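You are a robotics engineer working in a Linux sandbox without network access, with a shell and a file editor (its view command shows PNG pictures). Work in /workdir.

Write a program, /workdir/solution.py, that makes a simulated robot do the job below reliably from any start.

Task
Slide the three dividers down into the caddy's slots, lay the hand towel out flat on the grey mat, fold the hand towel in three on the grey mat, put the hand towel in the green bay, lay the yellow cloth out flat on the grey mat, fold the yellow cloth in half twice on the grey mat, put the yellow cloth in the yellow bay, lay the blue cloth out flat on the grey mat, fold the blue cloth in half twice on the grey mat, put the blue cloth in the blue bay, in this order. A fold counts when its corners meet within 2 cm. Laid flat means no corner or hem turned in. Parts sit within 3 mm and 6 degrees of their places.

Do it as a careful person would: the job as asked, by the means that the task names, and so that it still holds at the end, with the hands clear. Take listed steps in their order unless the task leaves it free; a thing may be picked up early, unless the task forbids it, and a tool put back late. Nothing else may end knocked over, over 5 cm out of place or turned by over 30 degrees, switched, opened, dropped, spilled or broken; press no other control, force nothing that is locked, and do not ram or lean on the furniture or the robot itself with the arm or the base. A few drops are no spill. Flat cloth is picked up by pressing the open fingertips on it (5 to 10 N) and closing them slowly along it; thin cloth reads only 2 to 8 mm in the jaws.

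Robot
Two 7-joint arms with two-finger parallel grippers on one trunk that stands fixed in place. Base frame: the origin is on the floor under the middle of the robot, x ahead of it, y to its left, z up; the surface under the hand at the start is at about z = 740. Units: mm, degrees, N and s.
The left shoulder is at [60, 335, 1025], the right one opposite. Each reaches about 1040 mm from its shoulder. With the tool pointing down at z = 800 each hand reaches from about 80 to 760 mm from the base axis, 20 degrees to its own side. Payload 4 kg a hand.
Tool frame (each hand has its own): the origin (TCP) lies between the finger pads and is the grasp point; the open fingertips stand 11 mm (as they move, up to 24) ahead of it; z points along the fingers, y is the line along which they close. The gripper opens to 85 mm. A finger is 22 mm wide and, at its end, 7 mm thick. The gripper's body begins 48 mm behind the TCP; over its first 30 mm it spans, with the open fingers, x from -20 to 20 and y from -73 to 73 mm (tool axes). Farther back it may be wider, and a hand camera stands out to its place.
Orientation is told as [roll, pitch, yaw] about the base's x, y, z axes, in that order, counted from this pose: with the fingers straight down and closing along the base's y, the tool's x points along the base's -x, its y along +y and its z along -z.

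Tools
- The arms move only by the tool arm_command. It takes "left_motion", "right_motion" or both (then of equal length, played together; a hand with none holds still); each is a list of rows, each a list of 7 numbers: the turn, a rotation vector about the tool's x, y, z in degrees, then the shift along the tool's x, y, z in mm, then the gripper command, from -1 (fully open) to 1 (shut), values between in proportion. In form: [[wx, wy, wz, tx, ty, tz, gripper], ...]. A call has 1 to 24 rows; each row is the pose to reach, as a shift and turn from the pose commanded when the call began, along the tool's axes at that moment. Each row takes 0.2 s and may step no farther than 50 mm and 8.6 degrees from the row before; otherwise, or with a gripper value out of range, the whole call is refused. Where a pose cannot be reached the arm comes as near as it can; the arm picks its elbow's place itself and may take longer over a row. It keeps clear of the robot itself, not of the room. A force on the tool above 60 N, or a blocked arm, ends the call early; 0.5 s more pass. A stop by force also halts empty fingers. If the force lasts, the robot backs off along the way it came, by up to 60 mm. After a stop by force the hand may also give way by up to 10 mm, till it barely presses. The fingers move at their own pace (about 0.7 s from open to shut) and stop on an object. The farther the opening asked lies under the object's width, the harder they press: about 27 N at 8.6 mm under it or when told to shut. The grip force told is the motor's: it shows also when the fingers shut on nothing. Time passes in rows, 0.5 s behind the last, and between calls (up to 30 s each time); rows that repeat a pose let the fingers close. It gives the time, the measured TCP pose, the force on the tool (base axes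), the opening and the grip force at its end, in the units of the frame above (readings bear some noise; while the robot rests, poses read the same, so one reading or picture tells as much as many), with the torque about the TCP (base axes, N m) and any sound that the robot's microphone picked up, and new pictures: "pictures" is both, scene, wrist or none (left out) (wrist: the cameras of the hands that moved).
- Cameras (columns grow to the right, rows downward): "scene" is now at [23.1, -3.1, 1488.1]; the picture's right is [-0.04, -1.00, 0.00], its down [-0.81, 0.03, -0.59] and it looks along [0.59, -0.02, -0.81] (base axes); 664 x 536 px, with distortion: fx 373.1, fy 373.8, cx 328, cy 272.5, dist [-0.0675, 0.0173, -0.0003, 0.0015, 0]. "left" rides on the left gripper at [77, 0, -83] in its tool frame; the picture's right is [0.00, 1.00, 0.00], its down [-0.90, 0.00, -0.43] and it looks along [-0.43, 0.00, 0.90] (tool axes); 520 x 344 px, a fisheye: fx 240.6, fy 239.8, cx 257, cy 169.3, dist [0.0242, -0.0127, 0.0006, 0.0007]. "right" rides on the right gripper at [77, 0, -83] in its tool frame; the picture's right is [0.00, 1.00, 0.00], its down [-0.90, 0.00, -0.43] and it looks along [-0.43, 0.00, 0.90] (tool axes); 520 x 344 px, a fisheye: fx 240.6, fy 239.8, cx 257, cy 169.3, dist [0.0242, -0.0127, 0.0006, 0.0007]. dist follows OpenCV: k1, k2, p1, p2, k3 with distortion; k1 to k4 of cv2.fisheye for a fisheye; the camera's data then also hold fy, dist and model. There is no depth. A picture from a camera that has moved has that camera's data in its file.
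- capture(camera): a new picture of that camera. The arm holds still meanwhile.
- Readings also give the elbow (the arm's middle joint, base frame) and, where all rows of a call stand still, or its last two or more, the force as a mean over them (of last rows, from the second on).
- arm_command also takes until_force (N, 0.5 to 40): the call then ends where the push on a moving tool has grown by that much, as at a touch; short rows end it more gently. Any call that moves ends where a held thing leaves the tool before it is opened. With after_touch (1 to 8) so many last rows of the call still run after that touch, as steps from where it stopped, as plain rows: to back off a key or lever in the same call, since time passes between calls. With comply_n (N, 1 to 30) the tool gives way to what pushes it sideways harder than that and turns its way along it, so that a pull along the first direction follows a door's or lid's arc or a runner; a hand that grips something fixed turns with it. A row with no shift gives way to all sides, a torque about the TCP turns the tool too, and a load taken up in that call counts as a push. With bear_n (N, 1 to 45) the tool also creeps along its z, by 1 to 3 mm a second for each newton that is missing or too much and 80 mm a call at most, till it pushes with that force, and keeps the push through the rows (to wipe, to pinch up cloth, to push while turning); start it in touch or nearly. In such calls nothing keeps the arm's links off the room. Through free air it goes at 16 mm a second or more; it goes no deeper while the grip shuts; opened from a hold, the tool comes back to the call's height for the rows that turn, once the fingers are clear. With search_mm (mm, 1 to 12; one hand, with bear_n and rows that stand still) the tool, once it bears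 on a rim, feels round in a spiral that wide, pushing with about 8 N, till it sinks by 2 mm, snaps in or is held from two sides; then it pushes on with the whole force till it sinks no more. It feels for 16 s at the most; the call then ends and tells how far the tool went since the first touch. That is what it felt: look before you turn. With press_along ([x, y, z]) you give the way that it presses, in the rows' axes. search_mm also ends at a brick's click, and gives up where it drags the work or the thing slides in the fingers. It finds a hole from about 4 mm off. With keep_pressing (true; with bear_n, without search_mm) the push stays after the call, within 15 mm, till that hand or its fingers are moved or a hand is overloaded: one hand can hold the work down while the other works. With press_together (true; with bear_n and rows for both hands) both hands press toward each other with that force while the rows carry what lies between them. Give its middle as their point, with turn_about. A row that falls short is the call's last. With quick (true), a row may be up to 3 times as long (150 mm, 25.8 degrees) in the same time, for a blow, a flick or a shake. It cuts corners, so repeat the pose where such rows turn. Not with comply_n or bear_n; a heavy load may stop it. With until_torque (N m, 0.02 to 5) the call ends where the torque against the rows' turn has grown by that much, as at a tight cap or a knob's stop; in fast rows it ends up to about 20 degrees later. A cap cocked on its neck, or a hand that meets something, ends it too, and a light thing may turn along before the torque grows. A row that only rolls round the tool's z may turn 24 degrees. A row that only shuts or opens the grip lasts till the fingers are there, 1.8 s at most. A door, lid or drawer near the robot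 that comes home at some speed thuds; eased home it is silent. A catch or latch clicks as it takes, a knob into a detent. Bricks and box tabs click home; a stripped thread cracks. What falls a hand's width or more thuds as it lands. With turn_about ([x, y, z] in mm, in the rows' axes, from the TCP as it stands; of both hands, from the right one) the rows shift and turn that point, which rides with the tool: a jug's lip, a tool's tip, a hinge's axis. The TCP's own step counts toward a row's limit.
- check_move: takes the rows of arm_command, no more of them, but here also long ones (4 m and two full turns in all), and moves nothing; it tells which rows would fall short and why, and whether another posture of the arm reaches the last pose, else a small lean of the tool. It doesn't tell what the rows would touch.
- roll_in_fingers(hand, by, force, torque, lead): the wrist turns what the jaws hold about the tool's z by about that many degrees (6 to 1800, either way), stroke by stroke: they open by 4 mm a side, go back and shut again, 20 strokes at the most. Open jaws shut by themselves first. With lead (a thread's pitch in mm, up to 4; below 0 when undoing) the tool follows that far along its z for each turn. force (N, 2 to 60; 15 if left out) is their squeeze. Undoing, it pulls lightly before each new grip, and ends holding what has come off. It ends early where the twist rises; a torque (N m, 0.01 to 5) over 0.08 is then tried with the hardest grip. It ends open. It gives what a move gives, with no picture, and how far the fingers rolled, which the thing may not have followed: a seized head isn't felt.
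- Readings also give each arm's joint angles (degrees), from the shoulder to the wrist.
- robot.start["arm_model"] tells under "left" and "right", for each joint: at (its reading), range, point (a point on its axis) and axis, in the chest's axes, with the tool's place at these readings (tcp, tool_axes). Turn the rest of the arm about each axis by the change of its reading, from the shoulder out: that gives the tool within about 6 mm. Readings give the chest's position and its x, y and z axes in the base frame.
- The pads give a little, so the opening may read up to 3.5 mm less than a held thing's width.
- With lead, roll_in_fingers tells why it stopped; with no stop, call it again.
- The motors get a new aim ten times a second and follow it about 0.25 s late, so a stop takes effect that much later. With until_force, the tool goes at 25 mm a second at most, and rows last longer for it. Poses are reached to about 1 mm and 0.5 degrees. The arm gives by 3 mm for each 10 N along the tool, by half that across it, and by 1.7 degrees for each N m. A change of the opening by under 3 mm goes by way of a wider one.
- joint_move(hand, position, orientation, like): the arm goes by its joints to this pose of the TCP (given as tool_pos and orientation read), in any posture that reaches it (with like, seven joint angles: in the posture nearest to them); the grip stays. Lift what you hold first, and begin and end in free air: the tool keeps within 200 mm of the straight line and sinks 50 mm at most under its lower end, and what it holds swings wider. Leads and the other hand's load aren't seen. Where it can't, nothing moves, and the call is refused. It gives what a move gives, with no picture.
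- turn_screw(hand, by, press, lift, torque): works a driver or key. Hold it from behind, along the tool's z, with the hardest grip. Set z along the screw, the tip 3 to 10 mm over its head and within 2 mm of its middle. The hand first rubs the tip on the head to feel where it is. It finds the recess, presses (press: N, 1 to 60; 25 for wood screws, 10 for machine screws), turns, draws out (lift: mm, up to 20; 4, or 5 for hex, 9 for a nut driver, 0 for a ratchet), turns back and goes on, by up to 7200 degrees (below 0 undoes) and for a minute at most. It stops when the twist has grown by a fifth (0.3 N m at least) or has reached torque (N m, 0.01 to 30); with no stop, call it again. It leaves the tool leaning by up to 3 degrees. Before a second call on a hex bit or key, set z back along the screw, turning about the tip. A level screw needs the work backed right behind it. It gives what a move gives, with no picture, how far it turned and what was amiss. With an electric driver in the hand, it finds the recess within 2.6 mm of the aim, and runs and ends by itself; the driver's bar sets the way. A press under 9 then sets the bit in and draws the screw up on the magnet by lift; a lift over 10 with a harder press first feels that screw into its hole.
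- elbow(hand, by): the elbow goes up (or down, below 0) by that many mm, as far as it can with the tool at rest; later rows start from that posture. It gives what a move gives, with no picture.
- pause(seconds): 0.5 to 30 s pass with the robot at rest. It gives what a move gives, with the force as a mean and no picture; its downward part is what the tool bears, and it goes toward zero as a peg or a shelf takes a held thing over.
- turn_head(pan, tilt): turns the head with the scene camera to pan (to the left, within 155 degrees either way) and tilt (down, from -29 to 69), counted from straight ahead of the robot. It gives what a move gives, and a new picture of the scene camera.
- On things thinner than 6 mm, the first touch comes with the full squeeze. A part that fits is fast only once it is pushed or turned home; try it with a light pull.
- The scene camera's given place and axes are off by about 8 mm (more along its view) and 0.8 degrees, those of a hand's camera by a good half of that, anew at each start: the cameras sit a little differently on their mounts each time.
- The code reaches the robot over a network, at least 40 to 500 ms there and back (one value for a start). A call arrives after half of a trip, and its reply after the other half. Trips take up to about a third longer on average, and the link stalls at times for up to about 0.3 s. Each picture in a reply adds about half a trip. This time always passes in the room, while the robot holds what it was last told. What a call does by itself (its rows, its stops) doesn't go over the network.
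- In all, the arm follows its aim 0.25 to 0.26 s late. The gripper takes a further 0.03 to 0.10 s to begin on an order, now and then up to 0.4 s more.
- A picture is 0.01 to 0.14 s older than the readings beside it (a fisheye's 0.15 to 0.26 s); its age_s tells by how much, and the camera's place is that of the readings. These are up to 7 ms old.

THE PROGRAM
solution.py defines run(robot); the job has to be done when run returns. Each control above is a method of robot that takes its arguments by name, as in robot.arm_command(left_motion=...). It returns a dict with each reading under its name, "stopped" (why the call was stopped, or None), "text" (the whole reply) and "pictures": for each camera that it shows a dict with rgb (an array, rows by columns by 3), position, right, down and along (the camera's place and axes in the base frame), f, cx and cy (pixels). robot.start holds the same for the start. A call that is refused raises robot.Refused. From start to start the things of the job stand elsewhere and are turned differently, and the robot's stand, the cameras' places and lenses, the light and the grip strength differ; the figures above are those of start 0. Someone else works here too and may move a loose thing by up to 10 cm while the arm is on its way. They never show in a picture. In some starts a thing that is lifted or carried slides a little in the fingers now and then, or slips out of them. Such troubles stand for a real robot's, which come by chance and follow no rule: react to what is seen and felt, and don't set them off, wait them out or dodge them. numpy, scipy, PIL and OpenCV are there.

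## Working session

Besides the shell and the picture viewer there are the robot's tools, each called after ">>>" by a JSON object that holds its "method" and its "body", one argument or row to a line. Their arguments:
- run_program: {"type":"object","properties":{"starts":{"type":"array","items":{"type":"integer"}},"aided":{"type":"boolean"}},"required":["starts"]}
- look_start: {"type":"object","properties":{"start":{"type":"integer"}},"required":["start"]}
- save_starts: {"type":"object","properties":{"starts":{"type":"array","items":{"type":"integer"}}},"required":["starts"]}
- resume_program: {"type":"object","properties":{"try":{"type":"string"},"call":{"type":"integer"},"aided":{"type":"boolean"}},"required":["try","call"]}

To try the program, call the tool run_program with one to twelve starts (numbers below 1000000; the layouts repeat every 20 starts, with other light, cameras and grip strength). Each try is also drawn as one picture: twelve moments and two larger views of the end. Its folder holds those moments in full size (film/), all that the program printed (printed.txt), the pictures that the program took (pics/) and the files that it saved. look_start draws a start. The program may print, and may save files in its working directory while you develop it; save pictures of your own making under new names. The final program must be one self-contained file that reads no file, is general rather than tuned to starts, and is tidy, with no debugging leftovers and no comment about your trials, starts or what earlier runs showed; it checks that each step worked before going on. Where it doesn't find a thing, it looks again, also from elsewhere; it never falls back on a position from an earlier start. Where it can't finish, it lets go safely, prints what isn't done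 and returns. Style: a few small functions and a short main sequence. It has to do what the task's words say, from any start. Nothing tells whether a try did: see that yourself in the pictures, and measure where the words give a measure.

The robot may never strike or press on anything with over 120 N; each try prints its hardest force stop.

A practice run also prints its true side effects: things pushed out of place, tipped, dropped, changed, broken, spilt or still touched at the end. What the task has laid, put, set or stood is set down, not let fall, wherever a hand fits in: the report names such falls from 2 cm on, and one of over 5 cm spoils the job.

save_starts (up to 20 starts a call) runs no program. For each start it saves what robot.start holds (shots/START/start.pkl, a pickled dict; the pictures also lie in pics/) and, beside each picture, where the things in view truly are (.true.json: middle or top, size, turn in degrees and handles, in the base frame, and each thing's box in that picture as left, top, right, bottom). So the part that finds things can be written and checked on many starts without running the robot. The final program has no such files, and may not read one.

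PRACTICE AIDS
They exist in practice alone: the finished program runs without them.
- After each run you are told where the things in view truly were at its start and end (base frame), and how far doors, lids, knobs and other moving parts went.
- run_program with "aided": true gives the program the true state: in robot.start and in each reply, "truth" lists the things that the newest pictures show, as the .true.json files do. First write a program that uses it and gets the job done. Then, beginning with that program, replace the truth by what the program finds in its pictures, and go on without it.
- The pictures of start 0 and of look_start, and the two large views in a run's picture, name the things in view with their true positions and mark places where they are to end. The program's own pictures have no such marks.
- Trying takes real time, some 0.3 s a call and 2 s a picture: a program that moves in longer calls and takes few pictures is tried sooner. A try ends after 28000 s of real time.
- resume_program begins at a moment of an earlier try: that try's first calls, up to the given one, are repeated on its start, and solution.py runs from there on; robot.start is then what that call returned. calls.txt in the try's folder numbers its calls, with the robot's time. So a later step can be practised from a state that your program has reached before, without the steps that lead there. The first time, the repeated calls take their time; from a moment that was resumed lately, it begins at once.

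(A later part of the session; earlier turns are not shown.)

```bash
cd /workdir && cat src/cloth.py
```

```text
# ---------------------------------------------------------------- handling cloth

HEM = 50.0                          # so much of the cloth stands up between the fingers in a pinch at its edge
ASIDE = 15.0                        # a pinch's distance from a corner
SPINES = {"green": (52, 9), "yellow": (42, 7), "blue": (42, 7)}     # a folded cloth's hem in a pinch, and its thickness
WORK = np.array([405.0, 130.0])     # cloth is laid out as near to here as there is room
# Where the fingers meet, the line that they close along, and their first opening. With a slant, the hand leans
# outward by so much and only the outer finger slides; without one, both do.
Pinch = namedtuple("Pinch", "point outward jaw slant")


def at_edge(point, outward, hem=HEM, slant=4.0):
    """A pinch with one finger on the cloth and one on the mat beside it."""
    return Pinch(point - hem * heading(outward), outward, hem + 8, slant)


def leans_to(aim):
    """The way that an aim leans, as a vector; an aim is a pose of the fingertips."""
    return np.sign(aim[3]) * heading(aim[5] - 90)


def centre(aims):
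    return np.mean([aim[:2] for aim in aims.values()], 0)


def fingertips(pose, sign=1):
    """The pose of the fingertips from the TCP's; with sign -1 the other way round."""
    return shifted(pose, *sign * TIP * tool_axes(pose)[:, 2])


def lacks(room, poses, drifts):
    """By how much these hands' poses are out of reach, too near the things in the room and too near each other."""
    covers = [balls(hand, pose, drifts and drifts[hand]) for hand, pose in poses.items()]
    found = [[strain(hand, pose) for hand, pose in poses.items()], room.intrusions(np.vstack([cover[1:9] for cover in covers]))]
    return np.concatenate(found + ([(overlaps(*covers) + covers[0][:, 3:] / 7 + 3).ravel()] if covers[1:] else [])).clip(0)


def leaned(aims, leans):
    """Poses that have the fingertips at their aims, with so much more roll and pitch."""
    return {hand: fingertips(aims[hand] + [0, 0, 0, *lean, 0], -1) for hand, lean in zip(aims, np.reshape(leans, (-1, 2)))}


def leaning(room, aims, roll_cost=1.5, drifts=None, start=None):
    """The least leans with which the hands can have their fingertips at these aims, and how awkward that is."""
    costs = np.tile([roll_cost / 4, 1 / 4], len(aims))
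    if not lacks(room, leaned(aims, 0 * costs), drifts).any():
        return 0 * costs, 0.0
    fit = least_squares(lambda leans: np.concatenate([2 * lacks(room, leaned(aims, leans), drifts), costs * leans]),
                        start if np.any(start) else 3.0 * (costs < 1), x_scale=1.0, ftol=2e-2, max_nfev=16)
    return fit.x, length(fit.fun)


def course(aims, keys, way):
    """Aims for hands that move as one. A key is their middle's x, y and height, their turn, and their lean toward way."""
    keys = np.array(keys, float)
    steps = np.vstack([keys[:1], *[np.linspace(a, b, 2 + int(max(abs(b[3] - a[3]) / 25, length(b[:2] - a[:2]) / 150)))[1:]
                                   for a, b in zip(keys, keys[1:])]])
    return [{hand: np.array([*placed([x, y, turn], aim[:2] - centre(aims)), aim[2] + height,
                             lean * np.sign(wrap(aim[5] + keys[-1, 3] - way)), 0, aim[5] + turn]) for hand, aim in aims.items()}
            for x, y, height, turn, lean in steps]


def slope(end, way, turn, hang, run, lean):
    """Keys that let hanging cloth come to rest, and then lay it down along way over a run that ends at end."""
    heights = [hang + 30] * 3 + [*np.linspace(hang + 10, 17, 5)]
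    return [(*end - (1 - k) * run * heading(way), height, turn, lean * (0.3 + 0.7 * k))
            for k, height in zip((0, 0, 0, 0, 0.25, 0.5, 0.75, 1), heights)]


def site(room, way, depth, breadth):
    """The middle of a free place for a cloth that is so deep along way."""
    return room.free_spot(np.abs(placed([0, 0, way], (depth / 2, breadth / 2))) + (15, 70), WORK)


def free_turn(hand, aim, point, yaw):
    """The turn that takes a hand from an aim to this yaw at point, the way round that its wrist allows."""
    goal = np.array([*point, 0, 0, 0, yaw])
    return wrap(yaw - aim[5]) + SIDE[hand] * (wind(hand, goal) - wind(hand, aim) - winding(hand, aim, goal))


def plan(room, pinches, route, orders=None):
    """The best aims for these pinches, and what speaks against them; route gives the course that follows from aims."""
    options = []
    for order, turns in product(orders or permutations(HANDS, len(pinches)), product((90, -90), repeat=len(pinches))):
        aims, cost = {}, 0
        for hand, turn, (point, outward, jaw, slant) in zip(order, turns, pinches):
            aims[hand] = np.array([*point, room.mat, slant * turn / 90, 0, outward + turn])
            under = placed([*point + leans_to(aims[hand]) * jaw / 2, outward], grid((-1, -1), (1, 1), 0.25) * (jaw / 2 + 13, 14))
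            cost += 100 * (lookup(np.float32(room.blocked), TABLE, under).mean() + room.in_caddy(under, 5).any())
            cost += 0.01 * abs(wind(hand, aims[hand]) - wind(hand, room.rig.pose(hand)))
        if all(strain(hand, aim) < 250 and 28 < wind(hand, aim) < 338 for hand, aim in aims.items()):
            steps = [aims, *route(aims)]
            for hand, aim in aims.items():
                winds = wind(hand, aim) + np.cumsum([winding(hand, a[hand], b[hand]) for a, b in zip(steps, steps[1:])])
                cost += max(np.abs(winds - 183).max() - 145, 0) / 2
            options.append((cost, steps))
    best = np.inf, None
    for cost, steps in sorted(options, key=lambda option: option[0]):
        for step, roll_cost, weight in ((steps[0], 20, 1), (steps[-1], 1.5, 0.3), (steps[-5], 1.5, 0.3)):
            cost += weight * leaning(room, step, roll_cost)[1] if cost < best[0] else 0
        best = min(best, (cost, steps[0]), key=lambda found: found[0])
    return best


def scooping(pose, side, jaw, gap, steepest):
    """Where a hand goes from pose as its fingers shut from jaw to gap: the inner one stays, the outer one keeps to the mat."""
    def tips(pose, gap):
        return pose[:3] + np.array([(0, side * gap / 2, TIP - 4), (0, -side * (gap / 2 + 7), TIP - 4)]) @ tool_axes(pose).T

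    tilted = pose + [0, 0, 0, side * np.clip(abs(pose[3]) * (jaw / max(gap, 1) - 1), 0, max(steepest - abs(pose[3]), 0)), 0, 0]
    inner, outer = tips(pose, jaw) - tips(tilted, gap)
    return shifted(tilted, *inner[:2], outer[2])


def press(room, aims, jaw, force):
    """Presses the fingertips, so far apart, on the cloth."""
    rig, receded = room.rig, 0.0022 * max(jaw ** 2 - 2500, 0)
    poses = leaned(aims, leaning(room, aims, 20)[0])
    poses = {hand: shifted(pose, *leans_to(aims[hand]) * jaw / 2, -receded) for hand, pose in poses.items()}
    room.reach({hand: shifted(pose, dz=65) for hand, pose in poses.items()}, jaw)
    if rig.move({hand: shifted(pose, dz=26) for hand, pose in poses.items()}, 120):
        raise Trouble("a hand was stopped on its way to the cloth")
    rig.move({hand: shifted(pose, dz=1) for hand, pose in poses.items()}, 25, until_force=5)
    rig.grip(aims, jaw, rows=3, bear_n=force)
    if any(rig.pose(hand)[2] > pose[2] + RIM - 6 for hand, pose in poses.items()):
        raise Trouble("something hard lies under the fingers")


def pinch(room, aims, jaw, force=10, steepest=0):
    """Presses the open fingertips on the cloth, shuts them slowly and lifts a little."""
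    def follow(hand, gap):
        return scooping(rig.pose(hand), np.sign(aims[hand][3]), rig.opening[hand], gap, steepest)

    rig = room.rig
    press(room, aims, jaw, force)
    for _ in range(3):
        rig.opening.update({hand: min(rig.width(hand), jaw) for hand in aims})
        if not rig.grip(aims, 0, max(int(max(rig.opening[hand] for hand in aims) / 4.5), 1), follow, bear_n=force):
            break
    rig.move({hand: shifted(rig.pose(hand), dz=13) for hand in aims}, 60, rest=1)
    check_hold(rig, aims)


def check_hold(rig, hands):
    if not all(rig.holds(hand) for hand in hands):
        raise Trouble("the cloth is not in the fingers")


def carry(room, steps, speed, **options):
    """Takes the fingertips, with the cloth in them, through a course; a wrist that would meet its stop turns less."""
    rig = room.rig
    rig.settle(*steps[0])
    goals = {hand: [rig.pose(hand)] for hand in steps[0]}
    leans = np.ravel([(0, rig.pose(hand)[4]) for hand in goals])
    for aims in steps:
        for hand, aim in aims.items():
            there = wind(hand, goals[hand][-1]) + winding(hand, goals[hand][-1], aim)
            aim[5] += SIDE[hand] * (np.clip(there, 36, 330) - there)
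        drifts = {hand: rig.drifts(hand, *in_steps([rig.unwound(hand, [*goals[hand], pose])], 240))[-1]
                  for hand, pose in leaned(aims, leans).items()}
        leans = leaning(room, aims, drifts=drifts, start=leans)[0]
        for hand, pose in leaned(aims, leans).items():
            goals[hand].append(pose)
    goals = {hand: poses[1:] for hand, poses in goals.items()}
    if rig.clash(goals) > 8:
        raise Trouble("the arms would meet")
    stopped = rig.move(goals, speed, **options)
    check_hold(rig, goals)
    if stopped and "until_force" not in options:
        raise Trouble("a hand was stopped with the cloth")
    return stopped


def lay(room, steps, speed, gape=30, draw=((15, 30), (25, 90)), **options):
    """Carries the cloth through a course and lets go; each hand draws off the way it leans, and the hem falls that way."""
    rig = room.rig
    if carry(room, steps, speed, rest=1, **options):
        raise Trouble("a hand was stopped with the cloth")
    rig.grip(steps[-1], gape, rows=1)
    room.let_go = centre(steps[-1])
    rig.move({hand: [shifted(rig.pose(hand), *ahead * leans_to(aim), up) for ahead, up in draw]
              for hand, aim in steps[-1].items()}, 150)


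def shift(room, pinches, route, speed, force=10, **release):
    """Pinches the cloth, carries it along a route and lets go."""
    cost, aims = plan(room, pinches, route)
    if cost > 30:
        raise Trouble("the cloth lies awkwardly")
    pinch(room, aims, pinches[0].jaw, force)
    lay(room, route(aims), speed, **release)


# ---------------------------------------------------------------- spreading

def detour(room, start, end):
    """A point that leads from start to end round the caddy, as far as that is worth the way."""
    def cost(via):
        line = np.vstack([np.linspace(start, via, 30), np.linspace(via, end, 30)])
        over = (np.abs(local(room.caddy, line)) < CADDY_HALF + 45).all(1).mean()
        return (length(via - start) + length(end - via)) * (1 + 3 * over)

    corners = box(room.caddy[:2], room.caddy[2], *2 * CADDY_HALF + 120)
    return min([(start + end) / 2, *corners[corners[:, 0] > 300]], key=cost)


def drawing_out(room, colour, aims):
    """The course on which one hand lets the cloth hang and draws it out along the mat, which brings a corner out."""
    (hand, aim), = aims.items()
    hang = length(SIZES[colour]) - HEM
    run = min(hang + 45, 370)
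    end = room.free_spot((100, run / 2 + 10), WORK) + (0, run / 2)
    turn, via = free_turn(hand, aim, end, 180 * (aim[3] <= 0)), detour(room, aim[:2], end - (0, run))
    return course(aims, [(*aim[:2], hang / 2, 0, 0), (*aim[:2], hang + 45, 0, 0), (*via, hang + 45, turn / 2, 0),
                         *slope(end, 90, turn, hang, run, 30)], 90)


def spread_by_one(room, colour, aims):
    steps, depth = drawing_out(room, colour, aims), length(SIZES[colour])
    lay(room, steps, 220)
    return box(centre(steps[-1]) + (0, HEM - depth / 2), 90, depth, 180)


def line_of(aims):
    """The way from the right hand to the left one, and their distance."""
    apart = (aims["left"] - aims["right"])[:2]
    return 90 + wrap(bearing(apart) - 90), length(apart)


def abreast(aims, span):
    """Two hands' aims, but so far apart and with the fingers closing across the line through them."""
    line = line_of(aims)[0]
    return {hand: np.array([*centre(aims) + SIDE[hand] * span / 2 * heading(line), *aim[2:5], aim[5] + wrap(line - aim[5], 180)])
            for hand, aim in aims.items()}


def laying_out(room, colour, aims, first):
    """The course from a first key on which two hands lay the cloth out; and where it then lies.

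    Thin cloth is laid with its pinched hems pointing back, for only then do they fall outward.
    """
    (long, short), (line, span) = SIZES[colour], line_of(aims)
    depth = short if span > 255 else long if abs(span + 2 * ASIDE - short) < 16 else length(SIZES[colour]) - 20
    reverse = long == short and sum(map(leans_to, aims.values())) @ heading(line - 90) > 0.5
    goal, way, run = (90, 0, 225) if span > 255 else (180, -90, 275) if reverse else (0, -90, 345)
    breadth = max(span + 2 * ASIDE, short)
    middle = site(room, way, depth, breadth)
    keys = slope(middle + (depth / 2 - HEM) * heading(way), way, goal - line, depth - HEM, run, 45)
    return course(aims, [first, *keys], way), box(middle, way, depth, breadth)


def spread_by_two(room, colour, aims):
    """Lets the cloth hang from two pinches, draws it taut between them and lays it out along the mat."""
    (line, span), hang = line_of(aims), length(SIZES[colour]) - HEM
    middle, spot, turn = centre(aims), room.free_spot((120, 150), WORK + (0, 90)), np.clip(line, 45, 135) - line
    keys = [(*middle + (spot - middle) * far, high * hang, turned * turn, 0)
            for far, high, turned in ((0.05, 0.25, 0.55), (0.15, 0.55, 1), (0.5, 1, 1), (1, 1, 1))]
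    carry(room, course(abreast(aims, max(span - 12, 125)), keys, 0), 220)
    carry(room, course(abreast(aims, hang), keys[-1:], 0), 25, until_force=2)
    span = line_of({hand: fingertips(room.rig.pose(hand)) for hand in HANDS})[1] - 7
    steps, rim = laying_out(room, colour, abreast(aims, span), keys[-1])
    lay(room, steps, 190)
    return rim


def edge_holds(room, colour, outline):
    """For a nearly flat cloth: the ends of each edge, worth more if it is whole and was not held last."""
    figure = outline.figure(90)
    for a, b in zip(figure, np.roll(figure, -1, 0)):
        blunt = max(outline.lack(a), outline.lack(b))
        held = length((a + b) / 2 - room.let_go) < 90
        worth = 30 * np.exp(-np.clip(blunt, 3, 12) / 6 - np.abs(length(b - a) - SIZES[colour]).min() / 12 - 1.3 * held)
        yield worth, [at_edge(point, bearing(b - a) - 90) for point in (a + 19 * unit(b - a), b - 19 * unit(b - a))]


def corner_holds(colour, outline):
    """Pairs of corners, and corners with a stretch of edge, each with how likely lifting them is to spread the cloth."""
    corners, (long, short), aside = outline.corners()[:6], SIZES[colour], int(ASIDE) + 1
    for a, b in combinations(corners, 2):
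        span, line = length(a.tip - b.tip), bearing(a.tip - b.tip)
        ends = [min(c.at - aside, c.at + aside, key=lambda at: abs(heading(outline.edge(at)[1] - line)[0])) for c in (a, b)]
        straight = outline.bow(a.at, a.at + int(wrap(b.at - a.at, len(outline.rim)))) < 16
        edge = 8 if straight and abs(span - short) < 14 else 5 if straight and abs(span - long) < 14 else 0.3 if span > long + 14 else 1
        if span > 130:
            yield (a.score + 0.08) * (b.score + 0.08) * edge, [at_edge(*outline.edge(at)) for at in ends]
    for corner, k in product(corners[:3], (1, -1)):
        runs = [run for run in range(150, 240, 15) if outline.bow(corner.at, corner.at + k * run) < 11]
        if runs:
            yield 0.6 * corner.score ** 1.5 * runs[-1] / 200, [at_edge(*outline.edge(corner.at + k * r)) for r in (aside, runs[-1] - 14)]


def holds(room, colour, outline):
    """Ways to take hold of a cloth that is to be spread, as their worth and their pinches."""
    share, misfit, corners = outline.area / SIZES[colour].prod(), outline.misfit(), outline.corners()[:3]
    for corner, k in product(corners, (16, -16)):
        yield 0.05 * (corner.score + 0.08), [at_edge(*outline.edge(corner.at + k))]
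    if share > 0.86 and misfit < 30:
        yield from edge_holds(room, colour, outline)
    elif share < 0.56 and misfit < 15:          # folded: only its top layer is taken
        for corner in corners:
            outward = outline.edge(corner.at)[1]
            yield corner.score + 0.2, [Pinch(corner.tip - 68 * heading(outward), outward, 44, 4)]
    else:
        yield from corner_holds(colour, outline)


def spread(room, colour, outline):
    """Lifts the cloth by the most promising one or two places and lays it out again. Tells where it lies."""
    def route(aims):
        if len(aims) == 1:
            return drawing_out(room, colour, aims)
        return laying_out(room, colour, abreast(aims, line_of(aims)[1]), (*centre(aims), 200, 0, 0))[0]

    options = [(worth * room.chance.lognormal(0, 0.4 + 0.5 * room.setbacks), pinches) for worth, pinches in holds(room, colour, outline)]
    best, choice = 0, None
    for worth, pinches in sorted(options, key=lambda option: -option[0]):
        if worth > best:
            cost, aims = plan(room, pinches, route)
            if cost < 25 and worth * np.exp(-cost / 12) > best:
                best, choice = worth * np.exp(-cost / 12), (aims, pinches[0].jaw)
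    if choice is None:
        return fetch(room, colour, outline)
    pinch(room, *choice)
    return (spread_by_two if len(choice[0]) == 2 else spread_by_one)(room, colour, choice[0])


def fetch(room, colour, outline):
    """Draws out a cloth that has no edge free, by a place that is well clear of the caddy's walls."""
    spots, depths = outline.grid[outline.mask][::37], outline.depth[outline.mask][::37]
    clearances = length(spots[:, None] - room.walls()).min(1)
    reaches = np.min([length(spots - SHOULDER[hand][:2]) for hand in HANDS], 0)
    worths = depths.clip(0, 25) + 3 * clearances.clip(0, 55) - (reaches - 700).clip(0)
    spot = spots[room.chance.normal(worths, 1 + 3 * room.setbacks).argmax()]
    plans = [plan(room, [Pinch(spot, way, 48, 0)], lambda aims: drawing_out(room, colour, aims)) for way in range(0, 180, 45)]
    aims = min(plans, key=lambda found: found[0])[1]
    if aims is None or length(spot - room.walls()).min() < 40:
        raise Trouble(f"the {colour} cloth is out of reach")
    pinch(room, aims, 48, 7)
    return spread_by_one(room, colour, aims)


def smooth_corner(room, colour, outline):
    """Holds the cloth down with one finger, and strokes its bluntest corner outward with the other."""
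    rig, corner = room.rig, max(outline.figure(90), key=outline.lack)
    way, inside = unit(corner - outline.middle), 2 * outline.lack(corner) + 16
    cost, aims = plan(room, [Pinch(corner - inside * way, bearing(way), 3, -1.5)], lambda aims: [aims] * 5)
    if cost > 30:
        raise Trouble("the cloth lies awkwardly")
    press(room, aims, 3, 6)
    rig.grip(aims, min(inside + 12, 75), 12, lambda hand, gap: shifted(rig.pose(hand), *way * (gap - 3) / 2), bear_n=6)
    return outline.rim


def put_down(room, colour):
    """Ends a move that went wrong: cloth that is still aloft is laid down by one hand."""
    rig = room.rig
    aloft = [hand for hand in HANDS if rig.holds(hand) and rig.pose(hand)[2] > room.mat + 80][:1]
    shut = [hand for hand in HANDS if rig.opening[hand] < 20 and hand not in aloft]
    if shut:
        rig.grip(shut, 45, rows=1)
    for hand in aloft:
        room.reach({hand: rig.pose(hand)})
        spread_by_one(room, colour, {hand: np.array([*fingertips(rig.pose(hand))[:2], room.mat, 0, 0, rig.pose(hand)[5]])})


# ---------------------------------------------------------------- folding and stowing

def crease(outline, way, share, jaw=48):
    """Pinches near both ends of a line across way, this share of the way from the rear edge; the cloth's depth and breadth."""
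    rear_left, rear_right, front_right, front_left = outline.figure(way)
    left, right = rear_left + share * (front_left - rear_left), rear_right + share * (front_right - rear_right)
    pinches = [Pinch(end + k * ASIDE * unit(left - right), bearing(left - right) - 90, jaw, 0) for end, k in ((left, -1), (right, 1))]
    return pinches, length(front_left + front_right - rear_left - rear_right) / 2, length(left - right)


def fold_in_half(room, colour, outline, way=-90, jaw=48, force=10):
    """Lifts the cloth by its middle line and lays both halves down together, with the fold toward way."""
    pinches, depth, breadth = crease(outline, way, 0.5, jaw)
    hang, middle = (depth - jaw) / 2, site(room, way, depth / 2, breadth)
    keys = slope(middle + (depth / 4 - jaw / 2) * heading(way), way, wrap(way - pinches[0].outward), hang, hang + 35, 30)
    shift(room, pinches, lambda aims: course(aims, [(*centre(aims), k * hang, 0, 0) for k in (0.6, 1.2)] + keys, way), 115, force=force)
    return box(middle, way, depth / 2, breadth)


def fold_in_three(room, colour, outline, draw=((30, 0), (40, 80))):
    """Lifts the towel by the line at a third, lays its long part out and turns the rest back onto that."""
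    pinches, depth, breadth = crease(outline, 90, 0.322)
    middle, turn, hang = site(room, 90, depth / 3, breadth) + (0, 30), wrap(90 - pinches[0].outward), depth * 0.678 - 22
    x, tail = middle - (0, depth / 6)
    path = [*[(-40, hang + 25, 0)] * 3, (-40, hang + 8, 0), (70, 138, 0), (185, 60, 0), (150, 88, 5), (118, 100, 10),
            (75, 76, 24), (42, 48, 35), (20, 26, 40)]
    keys = [(x, tail + ahead, height, turn, lean) for ahead, height, lean in path]
    shift(room, pinches, lambda aims: course(aims, [(*centre(aims), k * hang, 0, 0) for k in (0.5, 0.8)] + keys, -90), 120, draw=draw)
    return box(middle, 90, depth / 3, breadth)


def fold_again(room, colour, outline):
    return fold_in_half(room, colour, outline, 0, 66, 16)


def turn_to_bay(room, colour):
    """The way that the fold round all a cloth's layers faces on the mat, and the way that it is to face in the bay."""
    return (90, 180 + wrap(room.caddy[2], 180)) if colour == "green" else (0, wrap(room.caddy[2], 90))


def stow(room, colour, outline):
    """Takes the folded cloth by both ends of the fold that runs round all its layers, and lays it down in its bay."""
    def route(aims):
        back, turn = centre(aims) - 25 * heading(outward), wrap(way - outward)
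        keys = [(*bay + ahead * heading(way), height, turn, 28) for ahead, height in path]
        return course(aims, [(*back, 0.7 * hang, 0, 10), (*back, depth + 35, 0, 10), *keys], way)

    view_bay(room, colour)
    bay, (spine, way), (hem, thickness) = placed(room.caddy, BAYS[colour][0]), turn_to_bay(room, colour), SPINES[colour]
    rear_left, rear_right, front_right, front_left = outline.figure(spine)
    along, depth = unit(front_left - front_right), length(front_left + front_right - rear_left - rear_right) / 2
    outward, hang, first = bearing(along) - 90, depth - hem + 4, 11 - depth / 2
    path = [(first, depth + 35)] * 3 + [(first + k * (depth - hem), FLOOR + 18 + (hang - 14) * (1 - k ** 1.4)) for k in (0, 0.3, 0.55, 0.8, 1)]
    pinches = [at_edge(end, outward, hem, np.degrees(thickness / (hem + 8))) for end in (front_left - ASIDE * along, front_right + ASIDE * along)]
    cost, aims = plan(room, pinches, route, [HANDS[::-1] if spine else HANDS])
    if cost > 30:
        raise Trouble("the cloth lies awkwardly")
    pinch(room, aims, hem + 8, steepest=21)
    if min(map(room.rig.width, HANDS)) < thickness / 2 + 0.5:
        raise Trouble("not all layers are in the fingers")
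    steps = route(aims)
    carry(room, steps[:-5], 130)
    lay(room, steps[-5:], 25, 34, until_force=10)
```

```bash
cd /workdir && cat exp/e7.py && cat exp/e6.py | head -120
```

```text
import glob
RNG = np.random.default_rng(START + 18); CAP = [1280]; PRACTICE = {}; PENDING = [None]; STYLE = [None]
class TimeUp(Exception): pass
def label(im, tag):
    im = np.ascontiguousarray(im[..., ::-1])
    cv2.putText(im, "%d:%d" % (START, _n[0]), (5, 22), 0, 0.8, (255, 255, 255), 2); cv2.putText(im, tag, (3, 432), 0, 0.72, (0, 0, 255), 2)
    cv2.imwrite("o/%04d.png" % _n[0], im)
def flat(view, middle, z, half, size=440):
    pts = grid(middle - half, middle + half, 2 * half / (size - 1))
    return view.sample(view.rgb, at_height(pts, z))[::-1, ::-1]

# ---- spreading: release variants, chosen by a bandit that all starts share
#            flipped, lean, height, gape, shift on opening, slide
STYLES = {"A": (1, 45, 17, 30, None, 0), "B": (0, 45, 12, 14, None, 55), "C": (1, 45, 12, 14, None, 55), "D": (0, 0, 6, 60, "out", 0),
          "E": (1, 0, 6, 14, None, 55), "F": (0, 0, 6, 14, None, 55), "J": (1, 50, 10, 55, "up", 50), "K": (0, 50, 10, 55, "up", 50)}
def draw_style():
    lines = [l.split() for f in glob.glob(os.getcwd().split("_start")[0] + "_start*/bandit.txt") for l in open(f)]
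    def sample(name):
        results = [int(l[2]) for l in lines if len(l) == 3 and l[0] == name]
        return RNG.beta(1 + 0.5 * sum(results), 1 + 0.5 * (len(results) - sum(results)))
    return max(STYLES, key=sample)
def at_edge(point, outward, hem=None, slant=4.0):
    hem = hem or HEM
    return Pinch(point - hem * heading(outward), outward, hem + 8, slant)
def laying_out(room, colour, aims, first):
    (long, short), (line, span) = SIZES[colour], line_of(aims)
    flipped, lean, low = STYLES[STYLE[0]][:3]
    depth = short if span > 255 else long if abs(span + 2 * ASIDE - short) < 16 else length(SIZES[colour]) - 20
    reverse = long == short and (sum(map(leans_to, aims.values())) @ heading(line - 90) > 0.5) == bool(flipped)
    goal, way, run = (90, 0, 225) if span > 255 else (180, -90, 275) if reverse else (0, -90, 345)
    breadth = max(span + 2 * ASIDE, short)
    middle = site(room, way, depth, breadth)
    keys = slope(middle + (depth / 2 - HEM) * heading(way), way, goal - line, depth - HEM, run, lean)
    keys[-1] = (*keys[-1][:2], low, *keys[-1][3:])
    laying_out.way = way; laying_out.span = span
    laying_out.flipped = np.sign(sum(placed([0, 0, goal - line], leans_to(a)) for a in aims.values()) @ heading(way)) < 0
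    return course(aims, [first, *keys], way), box(middle, way, depth, breadth)
def lay_styled(room, steps, speed):
    rig, (flipped, lean, low, gape, opening, slide), way = room.rig, STYLES[STYLE[0]], heading(laying_out.way)
    carry(room, steps, speed, rest=1)
    def follow(hand, gap):
        pose = rig.pose(hand)
        return shifted(pose, *way * gap / 2) if opening == "out" else shifted(pose, *np.sign(pose[3]) * gap / 2 * tool_axes(pose)[:, 1])
    rig.grip(steps[-1], gape, 4 if opening else 1, follow if opening else None)
    room.let_go = centre(steps[-1])
    if slide:
        rig.move({hand: shifted(rig.pose(hand), *slide * way) for hand in HANDS}, 90)
    rig.move({hand: [shifted(rig.pose(hand), *ahead * way * (lean > 0), up) for ahead, up in ((15, 30), (25, 90))] for hand in HANDS}, 150)
def spread_by_two(room, colour, aims):
    (line, span), hang = line_of(aims), length(SIZES[colour]) - HEM
    middle, spot, turn = centre(aims), room.free_spot((120, 150), WORK + (0, 90)), np.clip(line, 45, 135) - line
    keys = [(*middle + (spot - middle) * k ** 2, hang * min(1.4 * k, 1), turn * k ** 2, 0) for k in (0.35, 0.7, 1)]
    carry(room, course(abreast(aims, max(span - 12, 125)), keys, 0), 220)
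    carry(room, course(abreast(aims, hang), keys[-1:], 0), 25, until_force=2)
    span = line_of({hand: fingertips(room.rig.pose(hand)) for hand in HANDS})[1] - 7
    steps, rim = laying_out(room, colour, abreast(aims, span), keys[-1])
    lay_styled(room, steps, 190)
    PENDING[0] = (STYLE[0], HEM, laying_out.way, round(span), bool(laying_out.flipped))
    return rim
_spread = spread
def spread(room, colour, outline):
    global HEM
    thin, share = colour != "green", outline.area / SIZES[colour].prod()
    STYLE[0] = draw_style() if thin else str(RNG.choice(["K", "T"]))
    HEM = float(RNG.choice([38, 50])) if thin and share > 0.45 else 50.0
    TAG[0] = "sp %s %d" % (STYLE[0], HEM)
    try:
        return _spread(room, colour, outline)
    finally:
        HEM = 50.0
class Styles(dict):
    def __missing__(self, name): return (0, 45, 17, 30, None, 0)
STYLES = Styles(STYLES)

_view_cloth = view_cloth
def view_cloth(room, colour, rim=None, lowest=320):
    if _clock[0] > CAP[0] + 130 or _clock[0] > CAP[0] and not TAG[0].startswith(("F", "S")): raise TimeUp
    o = _view_cloth(room, colour, rim, lowest)
    share = o.area / SIZES[colour].prod()
    print("SEEN", colour, "after", TAG[0], o.sides(), "misfit", round(o.misfit(), 1), "share", round(share, 3), "at", o.middle.round())
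    pending, PENDING[0] = PENDING[0], None
    if pending and share > 0.75:
        name, hem, way, span, flipped = pending
        rl, rr, fr, fl = o.figure(way)
        depth = SIZES[colour].min() if span > 255 else SIZES[colour].max()
        miss = [length(o.nearest(p) - p) for p in (r + (depth - 1) * unit(f - r) for r, f in ((rl, fl), (rr, fr)))]
        tail = [length(o.nearest(p) - p) for p in (rl, rr)]
        print("LAID", colour, *pending, "miss", np.round(miss), "tail", np.round(tail), round(share, 2))
        if colour != "green" and span < 240 and flipped == bool(STYLES[name][0]):
            with open("bandit.txt", "a") as f:
                for m in miss: f.write("%s %d %d\n" % (name, hem, m < 8))
    if TAG[0].startswith(("F2", "F3")): draw(o, TAG[0] + " %d %d" % (o.sides()[[1, 3]].mean(), o.sides()[[0, 2]].mean()))
    TAG[0] = "-"
    return o

# ---- stowing
def spine_move(room, outline, spine, target, way, floor, hem, step, force, steepest, release):
    rear_left, rear_right, front_right, front_left = outline.figure(spine)
    along, depth = unit(front_left - front_right), length(front_left + front_right - rear_left - rear_right) / 2
    pinches = [at_edge(p, bearing(along) - 90, hem, np.degrees(np.arcsin(step / (hem + 8)))) for p in (front_left - ASIDE * along, front_right + ASIDE * along)]
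    hang, turn = depth - hem + 4, wrap(way - pinches[0].outward)
    first, last = -depth / 2 - 3 + (8 if depth < 117 and floor else 0), depth / 2 - hem - 2
    path = [(first, hang + 48, 28)] * 3 + [(first + (last - first) * k, floor + 18 + (hang - 14) * (1 - k ** 1.4), 28) for k in (0, 0.3, 0.55, 0.8, 1)]
    def route(aims):
        back = centre(aims) - 25 * heading(pinches[0].outward)
        return course(aims, [(*back, 0.7 * hang, 0, 10), (*back, hang + 48, 0, 10), *[(*target + s * heading(way), h, turn, lean) for s, h, lean in path]], way)
    shift(room, pinches, route, 130, [HANDS[::-1] if spine else HANDS], force, steepest, **release)
def ends_move(room, outline, target, along, floor, hem, step, force, steepest, release):
    def route(aims):
        turn, high = along - line_of(aims)[0], RIM + 60
        via = [] if floor else [(*centre(aims) - (0, 50), high, 40, 10)]
        steps = course(aims, [(*centre(aims), high, 0, 10), *via, *[(*target, high, turn, 10)] * 3, (*target, floor + 18, turn, 22)], along)
        return [{hand: np.array([*aim[:3], abs(aim[3]) * np.sign(aims[hand][3]), *aim[4:]]) for hand, aim in step.items()} for step in steps]
    figure = outline.figure(0)
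    ends = [at_edge(outline.nearest((a + b) / 2), bearing(b - a) - 90, hem, np.degrees(np.arcsin(step / (hem + 8)))) for a, b in (figure[:2], figure[2:])]
    shift(room, ends, route, 120, [("right", "left")], force, steepest, **release)
THIN = [(48, 4.5, 10, 20), (48, 7, 10, 20), (36, 5, 10, 20), (64, 5, 16, 20), (48, 4.5, 20, 30), (26, 6, 10, 35)]
ENDS = [(45, 9, 10, 22), (60, 9, 10, 22), (45, 12, 10, 25), (34, 9, 10, 30)]
RELEASES = {"up": dict(gape=38), "low": dict(gape=40, draw=((26, 3), (34, 80)))}
MICRO = []
_pinch2 = pinch
def pinch(room, aims, *more):
    MICRO.clear()
    _pinch2(room, aims, *more)
    if TAG[0].startswith("S"):
        MICRO.extend(cv2.resize(room.rig.picture(h)["rgb"][150:290, 187:327], (220, 220), interpolation=cv2.INTER_CUBIC) for h in HANDS)
def one_move(room, colour, outline, real, before):
    release = str(RNG.choice(list(RELEASES)))
    if real: view_bay(room, colour)
    bay, way = placed(room.caddy, BAYS[colour][0]), wrap(room.caddy[2], 180)
    kind = "sp" if colour != "green" or RNG.random() < 0.3 else "en"
    numbers = THIN[RNG.integers(len(THIN))] if colour != "green" else ENDS[RNG.integers(len(ENDS))] if kind == "en" else (52, 9, 10, 22)
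    tag = TAG[0] = "S%s %s %g %g %g %g %s" % ("R" if real else "", kind, *numbers, release)
    spine = 90 if colour == "green" else 0
    target = bay if real else site(room, 90, 122, 250 if colour == "green" else 150) + (0, 30)
    if kind == "sp":
        spine_move(room, outline, spine, target, way + 2 * spine if real else spine, FLOOR * real, *numbers, RELEASES[release])
    else:
        ends_move(room, outline, target, 90 + way if real else 0, FLOOR * real, *numbers, RELEASES[release])
    micro, half = list(MICRO), 160 if colour == "green" else 95
    if real:
        print("STOWED", colour, tag)
        view = room.rig.look(hover(room, box(bay, way, *np.multiply(BAYS[colour][1], 2)), 10, 200))
        after, outline = flat(view, bay, room.mat + 10, half, 220), None
    else:
        outline = view_cloth(room, colour, box(target, 0, 250 if colour == "green" else 125, 125), 200)
        print("MOVED", colour, tag, "off", (outline.middle - target).round())
        after = flat(outline.view, outline.middle, room.mat + 6, half, 220)
    label(np.vstack([np.hstack(micro), np.hstack([before, after])]), tag)
    return outline, after
def stow_any(room, colour, outline):
    half = 160 if colour == "green" else 95
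    TAG[0] = "S look"
    outline = view_cloth(room, colour, outline.rim, 200)
    before = flat(outline.view, outline.middle, room.mat + 6, half, 220)
    while PRACTICE.get(colour, 0) < (3 if colour == "green" else 5):
        PRACTICE[colour] = PRACTICE.get(colour, 0) + 1
        outline, before = one_move(room, colour, outline, False, before)
        excess = outline.sides() - np.tile(stages(colour)[-1].sides, 2)
        if excess.max() > 45 or excess.min() < -35 or outline.misfit() > 35:
            raise Trouble("the stack came apart")
    one_move(room, colour, outline, True, before)
stow_square = stow_towel = stow_any
def is_stowed(room, colour): return True
_fold_in_three = fold_in_three
def fold_in_three(room, colour, outline):
    low = RNG.random() < 0.6; TAG[0] = "F3 " + ("low" if low else "up")
    return _fold_in_three(room, colour, outline, **(dict(draw=((30, 0), (40, 80))) if low else {}))
def tagged(name, tag):
    f = globals()[name]
    def g(*a, **k):
        if TAG[0] == "-": TAG[0] = tag
        return f(*a, **k)
    globals()[name] = g
tagged("fold_in_half", "F1"); tagged("fold_again", "F2")

def dev(robot):
    room = load_state(robot, "/workdir/runs/017_start%d/state_survey.pkl" % START)
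    room.park(*HANDS)
    order = [["yellow", "green", "blue"], ["blue", "green", "yellow"], ["green", "blue", "yellow"]][START % 3]
    try:
        for colour in order:
            TAG[0] = "-"
            try: put_away(room, colour)
            except Trouble as t: print("GAVE UP", colour, t)
    except TimeUp:
        print("time up")
    put_down(room, "blue"); room.park(*HANDS); room.rig.picture("scene")
RNG = np.random.default_rng(START + 17); SPINE = [0]; CAP = [1250]
class TimeUp(Exception): pass
def tile(im, tag):
    im = np.ascontiguousarray(im[..., ::-1])
    cv2.putText(im, "%d:%d" % (START, _n[0]), (5, 25), 0, 0.9, (255, 255, 255), 2); cv2.putText(im, tag, (5, 430), 0, 0.8, (0, 0, 255), 2)
    cv2.imwrite("o/%04d.png" % _n[0], im)
def flat_tile(view, middle, z, half, tag):
    pts = grid(middle - half, middle + half, 2 * half / 439)
    tile(view.sample(view.rgb, at_height(pts, z))[::-1, ::-1], tag)
def close_top(room, hand, point, tag, height=180, half=100):
    rig = room.rig
    room.reach({hand: rig.overlook(hand, at_height(point, room.mat), height, 180, 8, 10)}, OPEN)
    flat_tile(rig.look(hand), point, room.mat + 12, half, tag)
def close_side(room, point, yaw, tag, height=115):
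    rig = room.rig
    room.reach({"left": rig.overlook("left", at_height(point, room.mat), height, yaw, -28, 16)}, OPEN)
    tile(cv2.resize(rig.picture("left")["rgb"][30:250, 150:370], (440, 440), interpolation=cv2.INTER_CUBIC), tag)

def fold_again(room, colour, outline):
    kind = str(RNG.choice(["mid", "two", "roll44", "roll34"], p=[0.27, 0.15, 0.29, 0.29])); TAG[0] = "F2 " + kind
    SPINE[0] = 180 * kind.startswith("roll")
    if kind == "two":
        return fold_in_half(room, colour, outline, 0, 66, 16)
    if kind == "mid":
        (a, b), depth, breadth = crease(outline, 0, 0.5, 66)
        hang, middle = (depth - 66) / 2 + 12, site(room, 0, depth / 2, breadth)
        keys = slope(middle + (depth / 4 - 33, 0), 0, wrap(-a.outward), hang, hang + 35, 30)
        shift(room, [a._replace(point=(a.point + b.point) / 2)], lambda aims: course(aims, [(*centre(aims), k * hang, 0, 0) for k in (0.6, 1.2)] + keys, 0), 115, force=20)
        return box(middle, 0, depth / 2, breadth)
    hem = float(kind[4:])
    rear_left, rear_right, front_right, front_left = outline.figure(0)
    rear, front = (rear_left + rear_right) / 2, (front_left + front_right) / 2
    way = bearing(front - rear)
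    first, last = rear + hem * heading(way), front - hem * heading(way)
    keys = [(*first + (last - first) * k, 14 + length(last - first) * rise, 0, 45 * k) for k, rise in ((0, 0), (0.12, 0.17), (0.3, 0.3), (0.5, 0.34), (0.7, 0.28), (0.88, 0.14), (1, 0.05))]
    shift(room, [at_edge(rear, way + 180, hem)], lambda aims: course(aims, keys, way), 110)
    return box(front - 60 * heading(way), way, 122, 122)

def stow_square(room, colour, outline):
    brush, flipped, slant = RNG.random() < 0.5, RNG.random() < 0.5, 4.0
    TAG[0] = "S %s %s" % ("brush" if brush else "lean", "flip" if flipped else "nat")
    view = view_bay(room, colour)
    bay, way = placed(room.caddy, BAYS[colour][0]), wrap(room.caddy[2], 90) - 90
    flat_tile(view, bay, room.mat + 14, 130, "empty")
    rear_left, rear_right, front_right, front_left = outline.figure(SPINE[0])
    hang = length(front_left + front_right - rear_left - rear_right) / 2 - 48
    path = ([(-100, hang + 55, 15)] * 2 + [(-100, hang + 22, 15), (-50, hang + 14, 25), (-25, 60, 28), (-5, 36, 28), (13, FLOOR + 18, 26)] if brush else
            [(-50, hang + 55, 45)] * 2 + [(-50, hang + 10, 45), (-28, 56, 40), (-8, 36, 32), (13, FLOOR + 18, 26)])
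    def route(aims):
        aim = aims["right"]
        turn = free_turn("right", aim, bay, way + 90 * np.sign(aim[3]) + 180 * flipped)
        back = aim[:2] - 30 * leans_to(aim)
        return course(aims, [(*back, 0.7 * hang, 0, 0), (*back, hang + 55, 0, 0), *[(*bay + s * heading(way), h, turn, lean) for s, h, lean in path]], way)
    shift(room, [at_edge(outline.nearest((front_left + front_right) / 2), bearing(front_left - front_right) - 90, 48, slant)], route, 120, [("right",)], gape=36)

def is_stowed(room, colour):
    bay = placed(room.caddy, BAYS[colour][0])
    print("STOWED", colour, TAG[0])
    try:
        flat_tile(view_bay(room, colour), bay, room.mat + 14, 190 if colour == "green" else 130, TAG[0])
        print("caddy", room.caddy)
    except Trouble as t:
        print("after stow:", t)
    close_top(room, "right", bay, TAG[0], 230 if colour == "green" else 190, 160 if colour == "green" else 100)
    return True

_view_cloth = view_cloth
def view_cloth(room, colour, rim=None):
    if _clock[0] > CAP[0] + 100 or _clock[0] > CAP[0] and not TAG[0].startswith("F"): raise TimeUp
    o = _view_cloth(room, colour, rim)
    sides, misfit = o.sides(), o.misfit()
    print("SEEN", colour, "after", TAG[0], sides, "misfit", round(misfit, 1), "share", round(o.area / SIZES[colour].prod(), 3), "at", o.middle.round())
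    if TAG[0].startswith(("F2", "F3")) and sides[[0, 2]].max() < 150 and (colour == "green" or sides.max() < 160):
        draw(o, TAG[0] + " %d %d" % (sides[[1, 3]].mean(), sides[[0, 2]].mean()))
        if colour == "green":
            close_side(room, o.middle + (105, 0), 180, TAG[0], 130)
        else:
            close_top(room, "left", o.middle, TAG[0])
            close_side(room, o.middle + (35 if SPINE[0] else -35, 45), -100 if SPINE[0] else -80, TAG[0])
    TAG[0] = "-"
    return o
def tagged(name, tag):
    f = globals()[name]
    def g(*a, **k):
        if TAG[0] == "-": TAG[0] = tag
        return f(*a, **k)
    globals()[name] = g
tagged("spread", "spread"); tagged("fold_in_half", "F1"); tagged("fold_in_three", "F3"); tagged("stow_towel", "S towel")
_view_bay = view_bay
def view_bay(room, colour):
    v = _view_bay(room, colour)
    if colour == "green" and room.rig.last and TAG[0] == "S towel" and not getattr(room, "emptied", 0):
        room.emptied = 1; flat_tile(v, placed(room.caddy, BAYS[colour][0]), room.mat + 14, 190, "empty")
    return v

def dev(robot, room=None):
    if room is None:
        room = Room(Rig(robot)); room.survey(); save_state(room, "survey")
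        try:
            for slot in SLOTS: fit_divider(room, slot)
        except Trouble as t:
            print("DIVIDERS FAILED", t)
        print("DIVIDERS DONE")
        room.park(*HANDS)
    order = ["green", "yellow", "blue"]; order = order[START % 3:] + order[:START % 3]
    try:
        for colour in order:
            TAG[0] = "-"
            try: put_away(room, colour)
            except Trouble as t: print("GAVE UP", colour, t)
    except TimeUp:
        print("time up")
    put_down(room, "blue"); room.park(*HANDS); room.rig.picture("scene")
```

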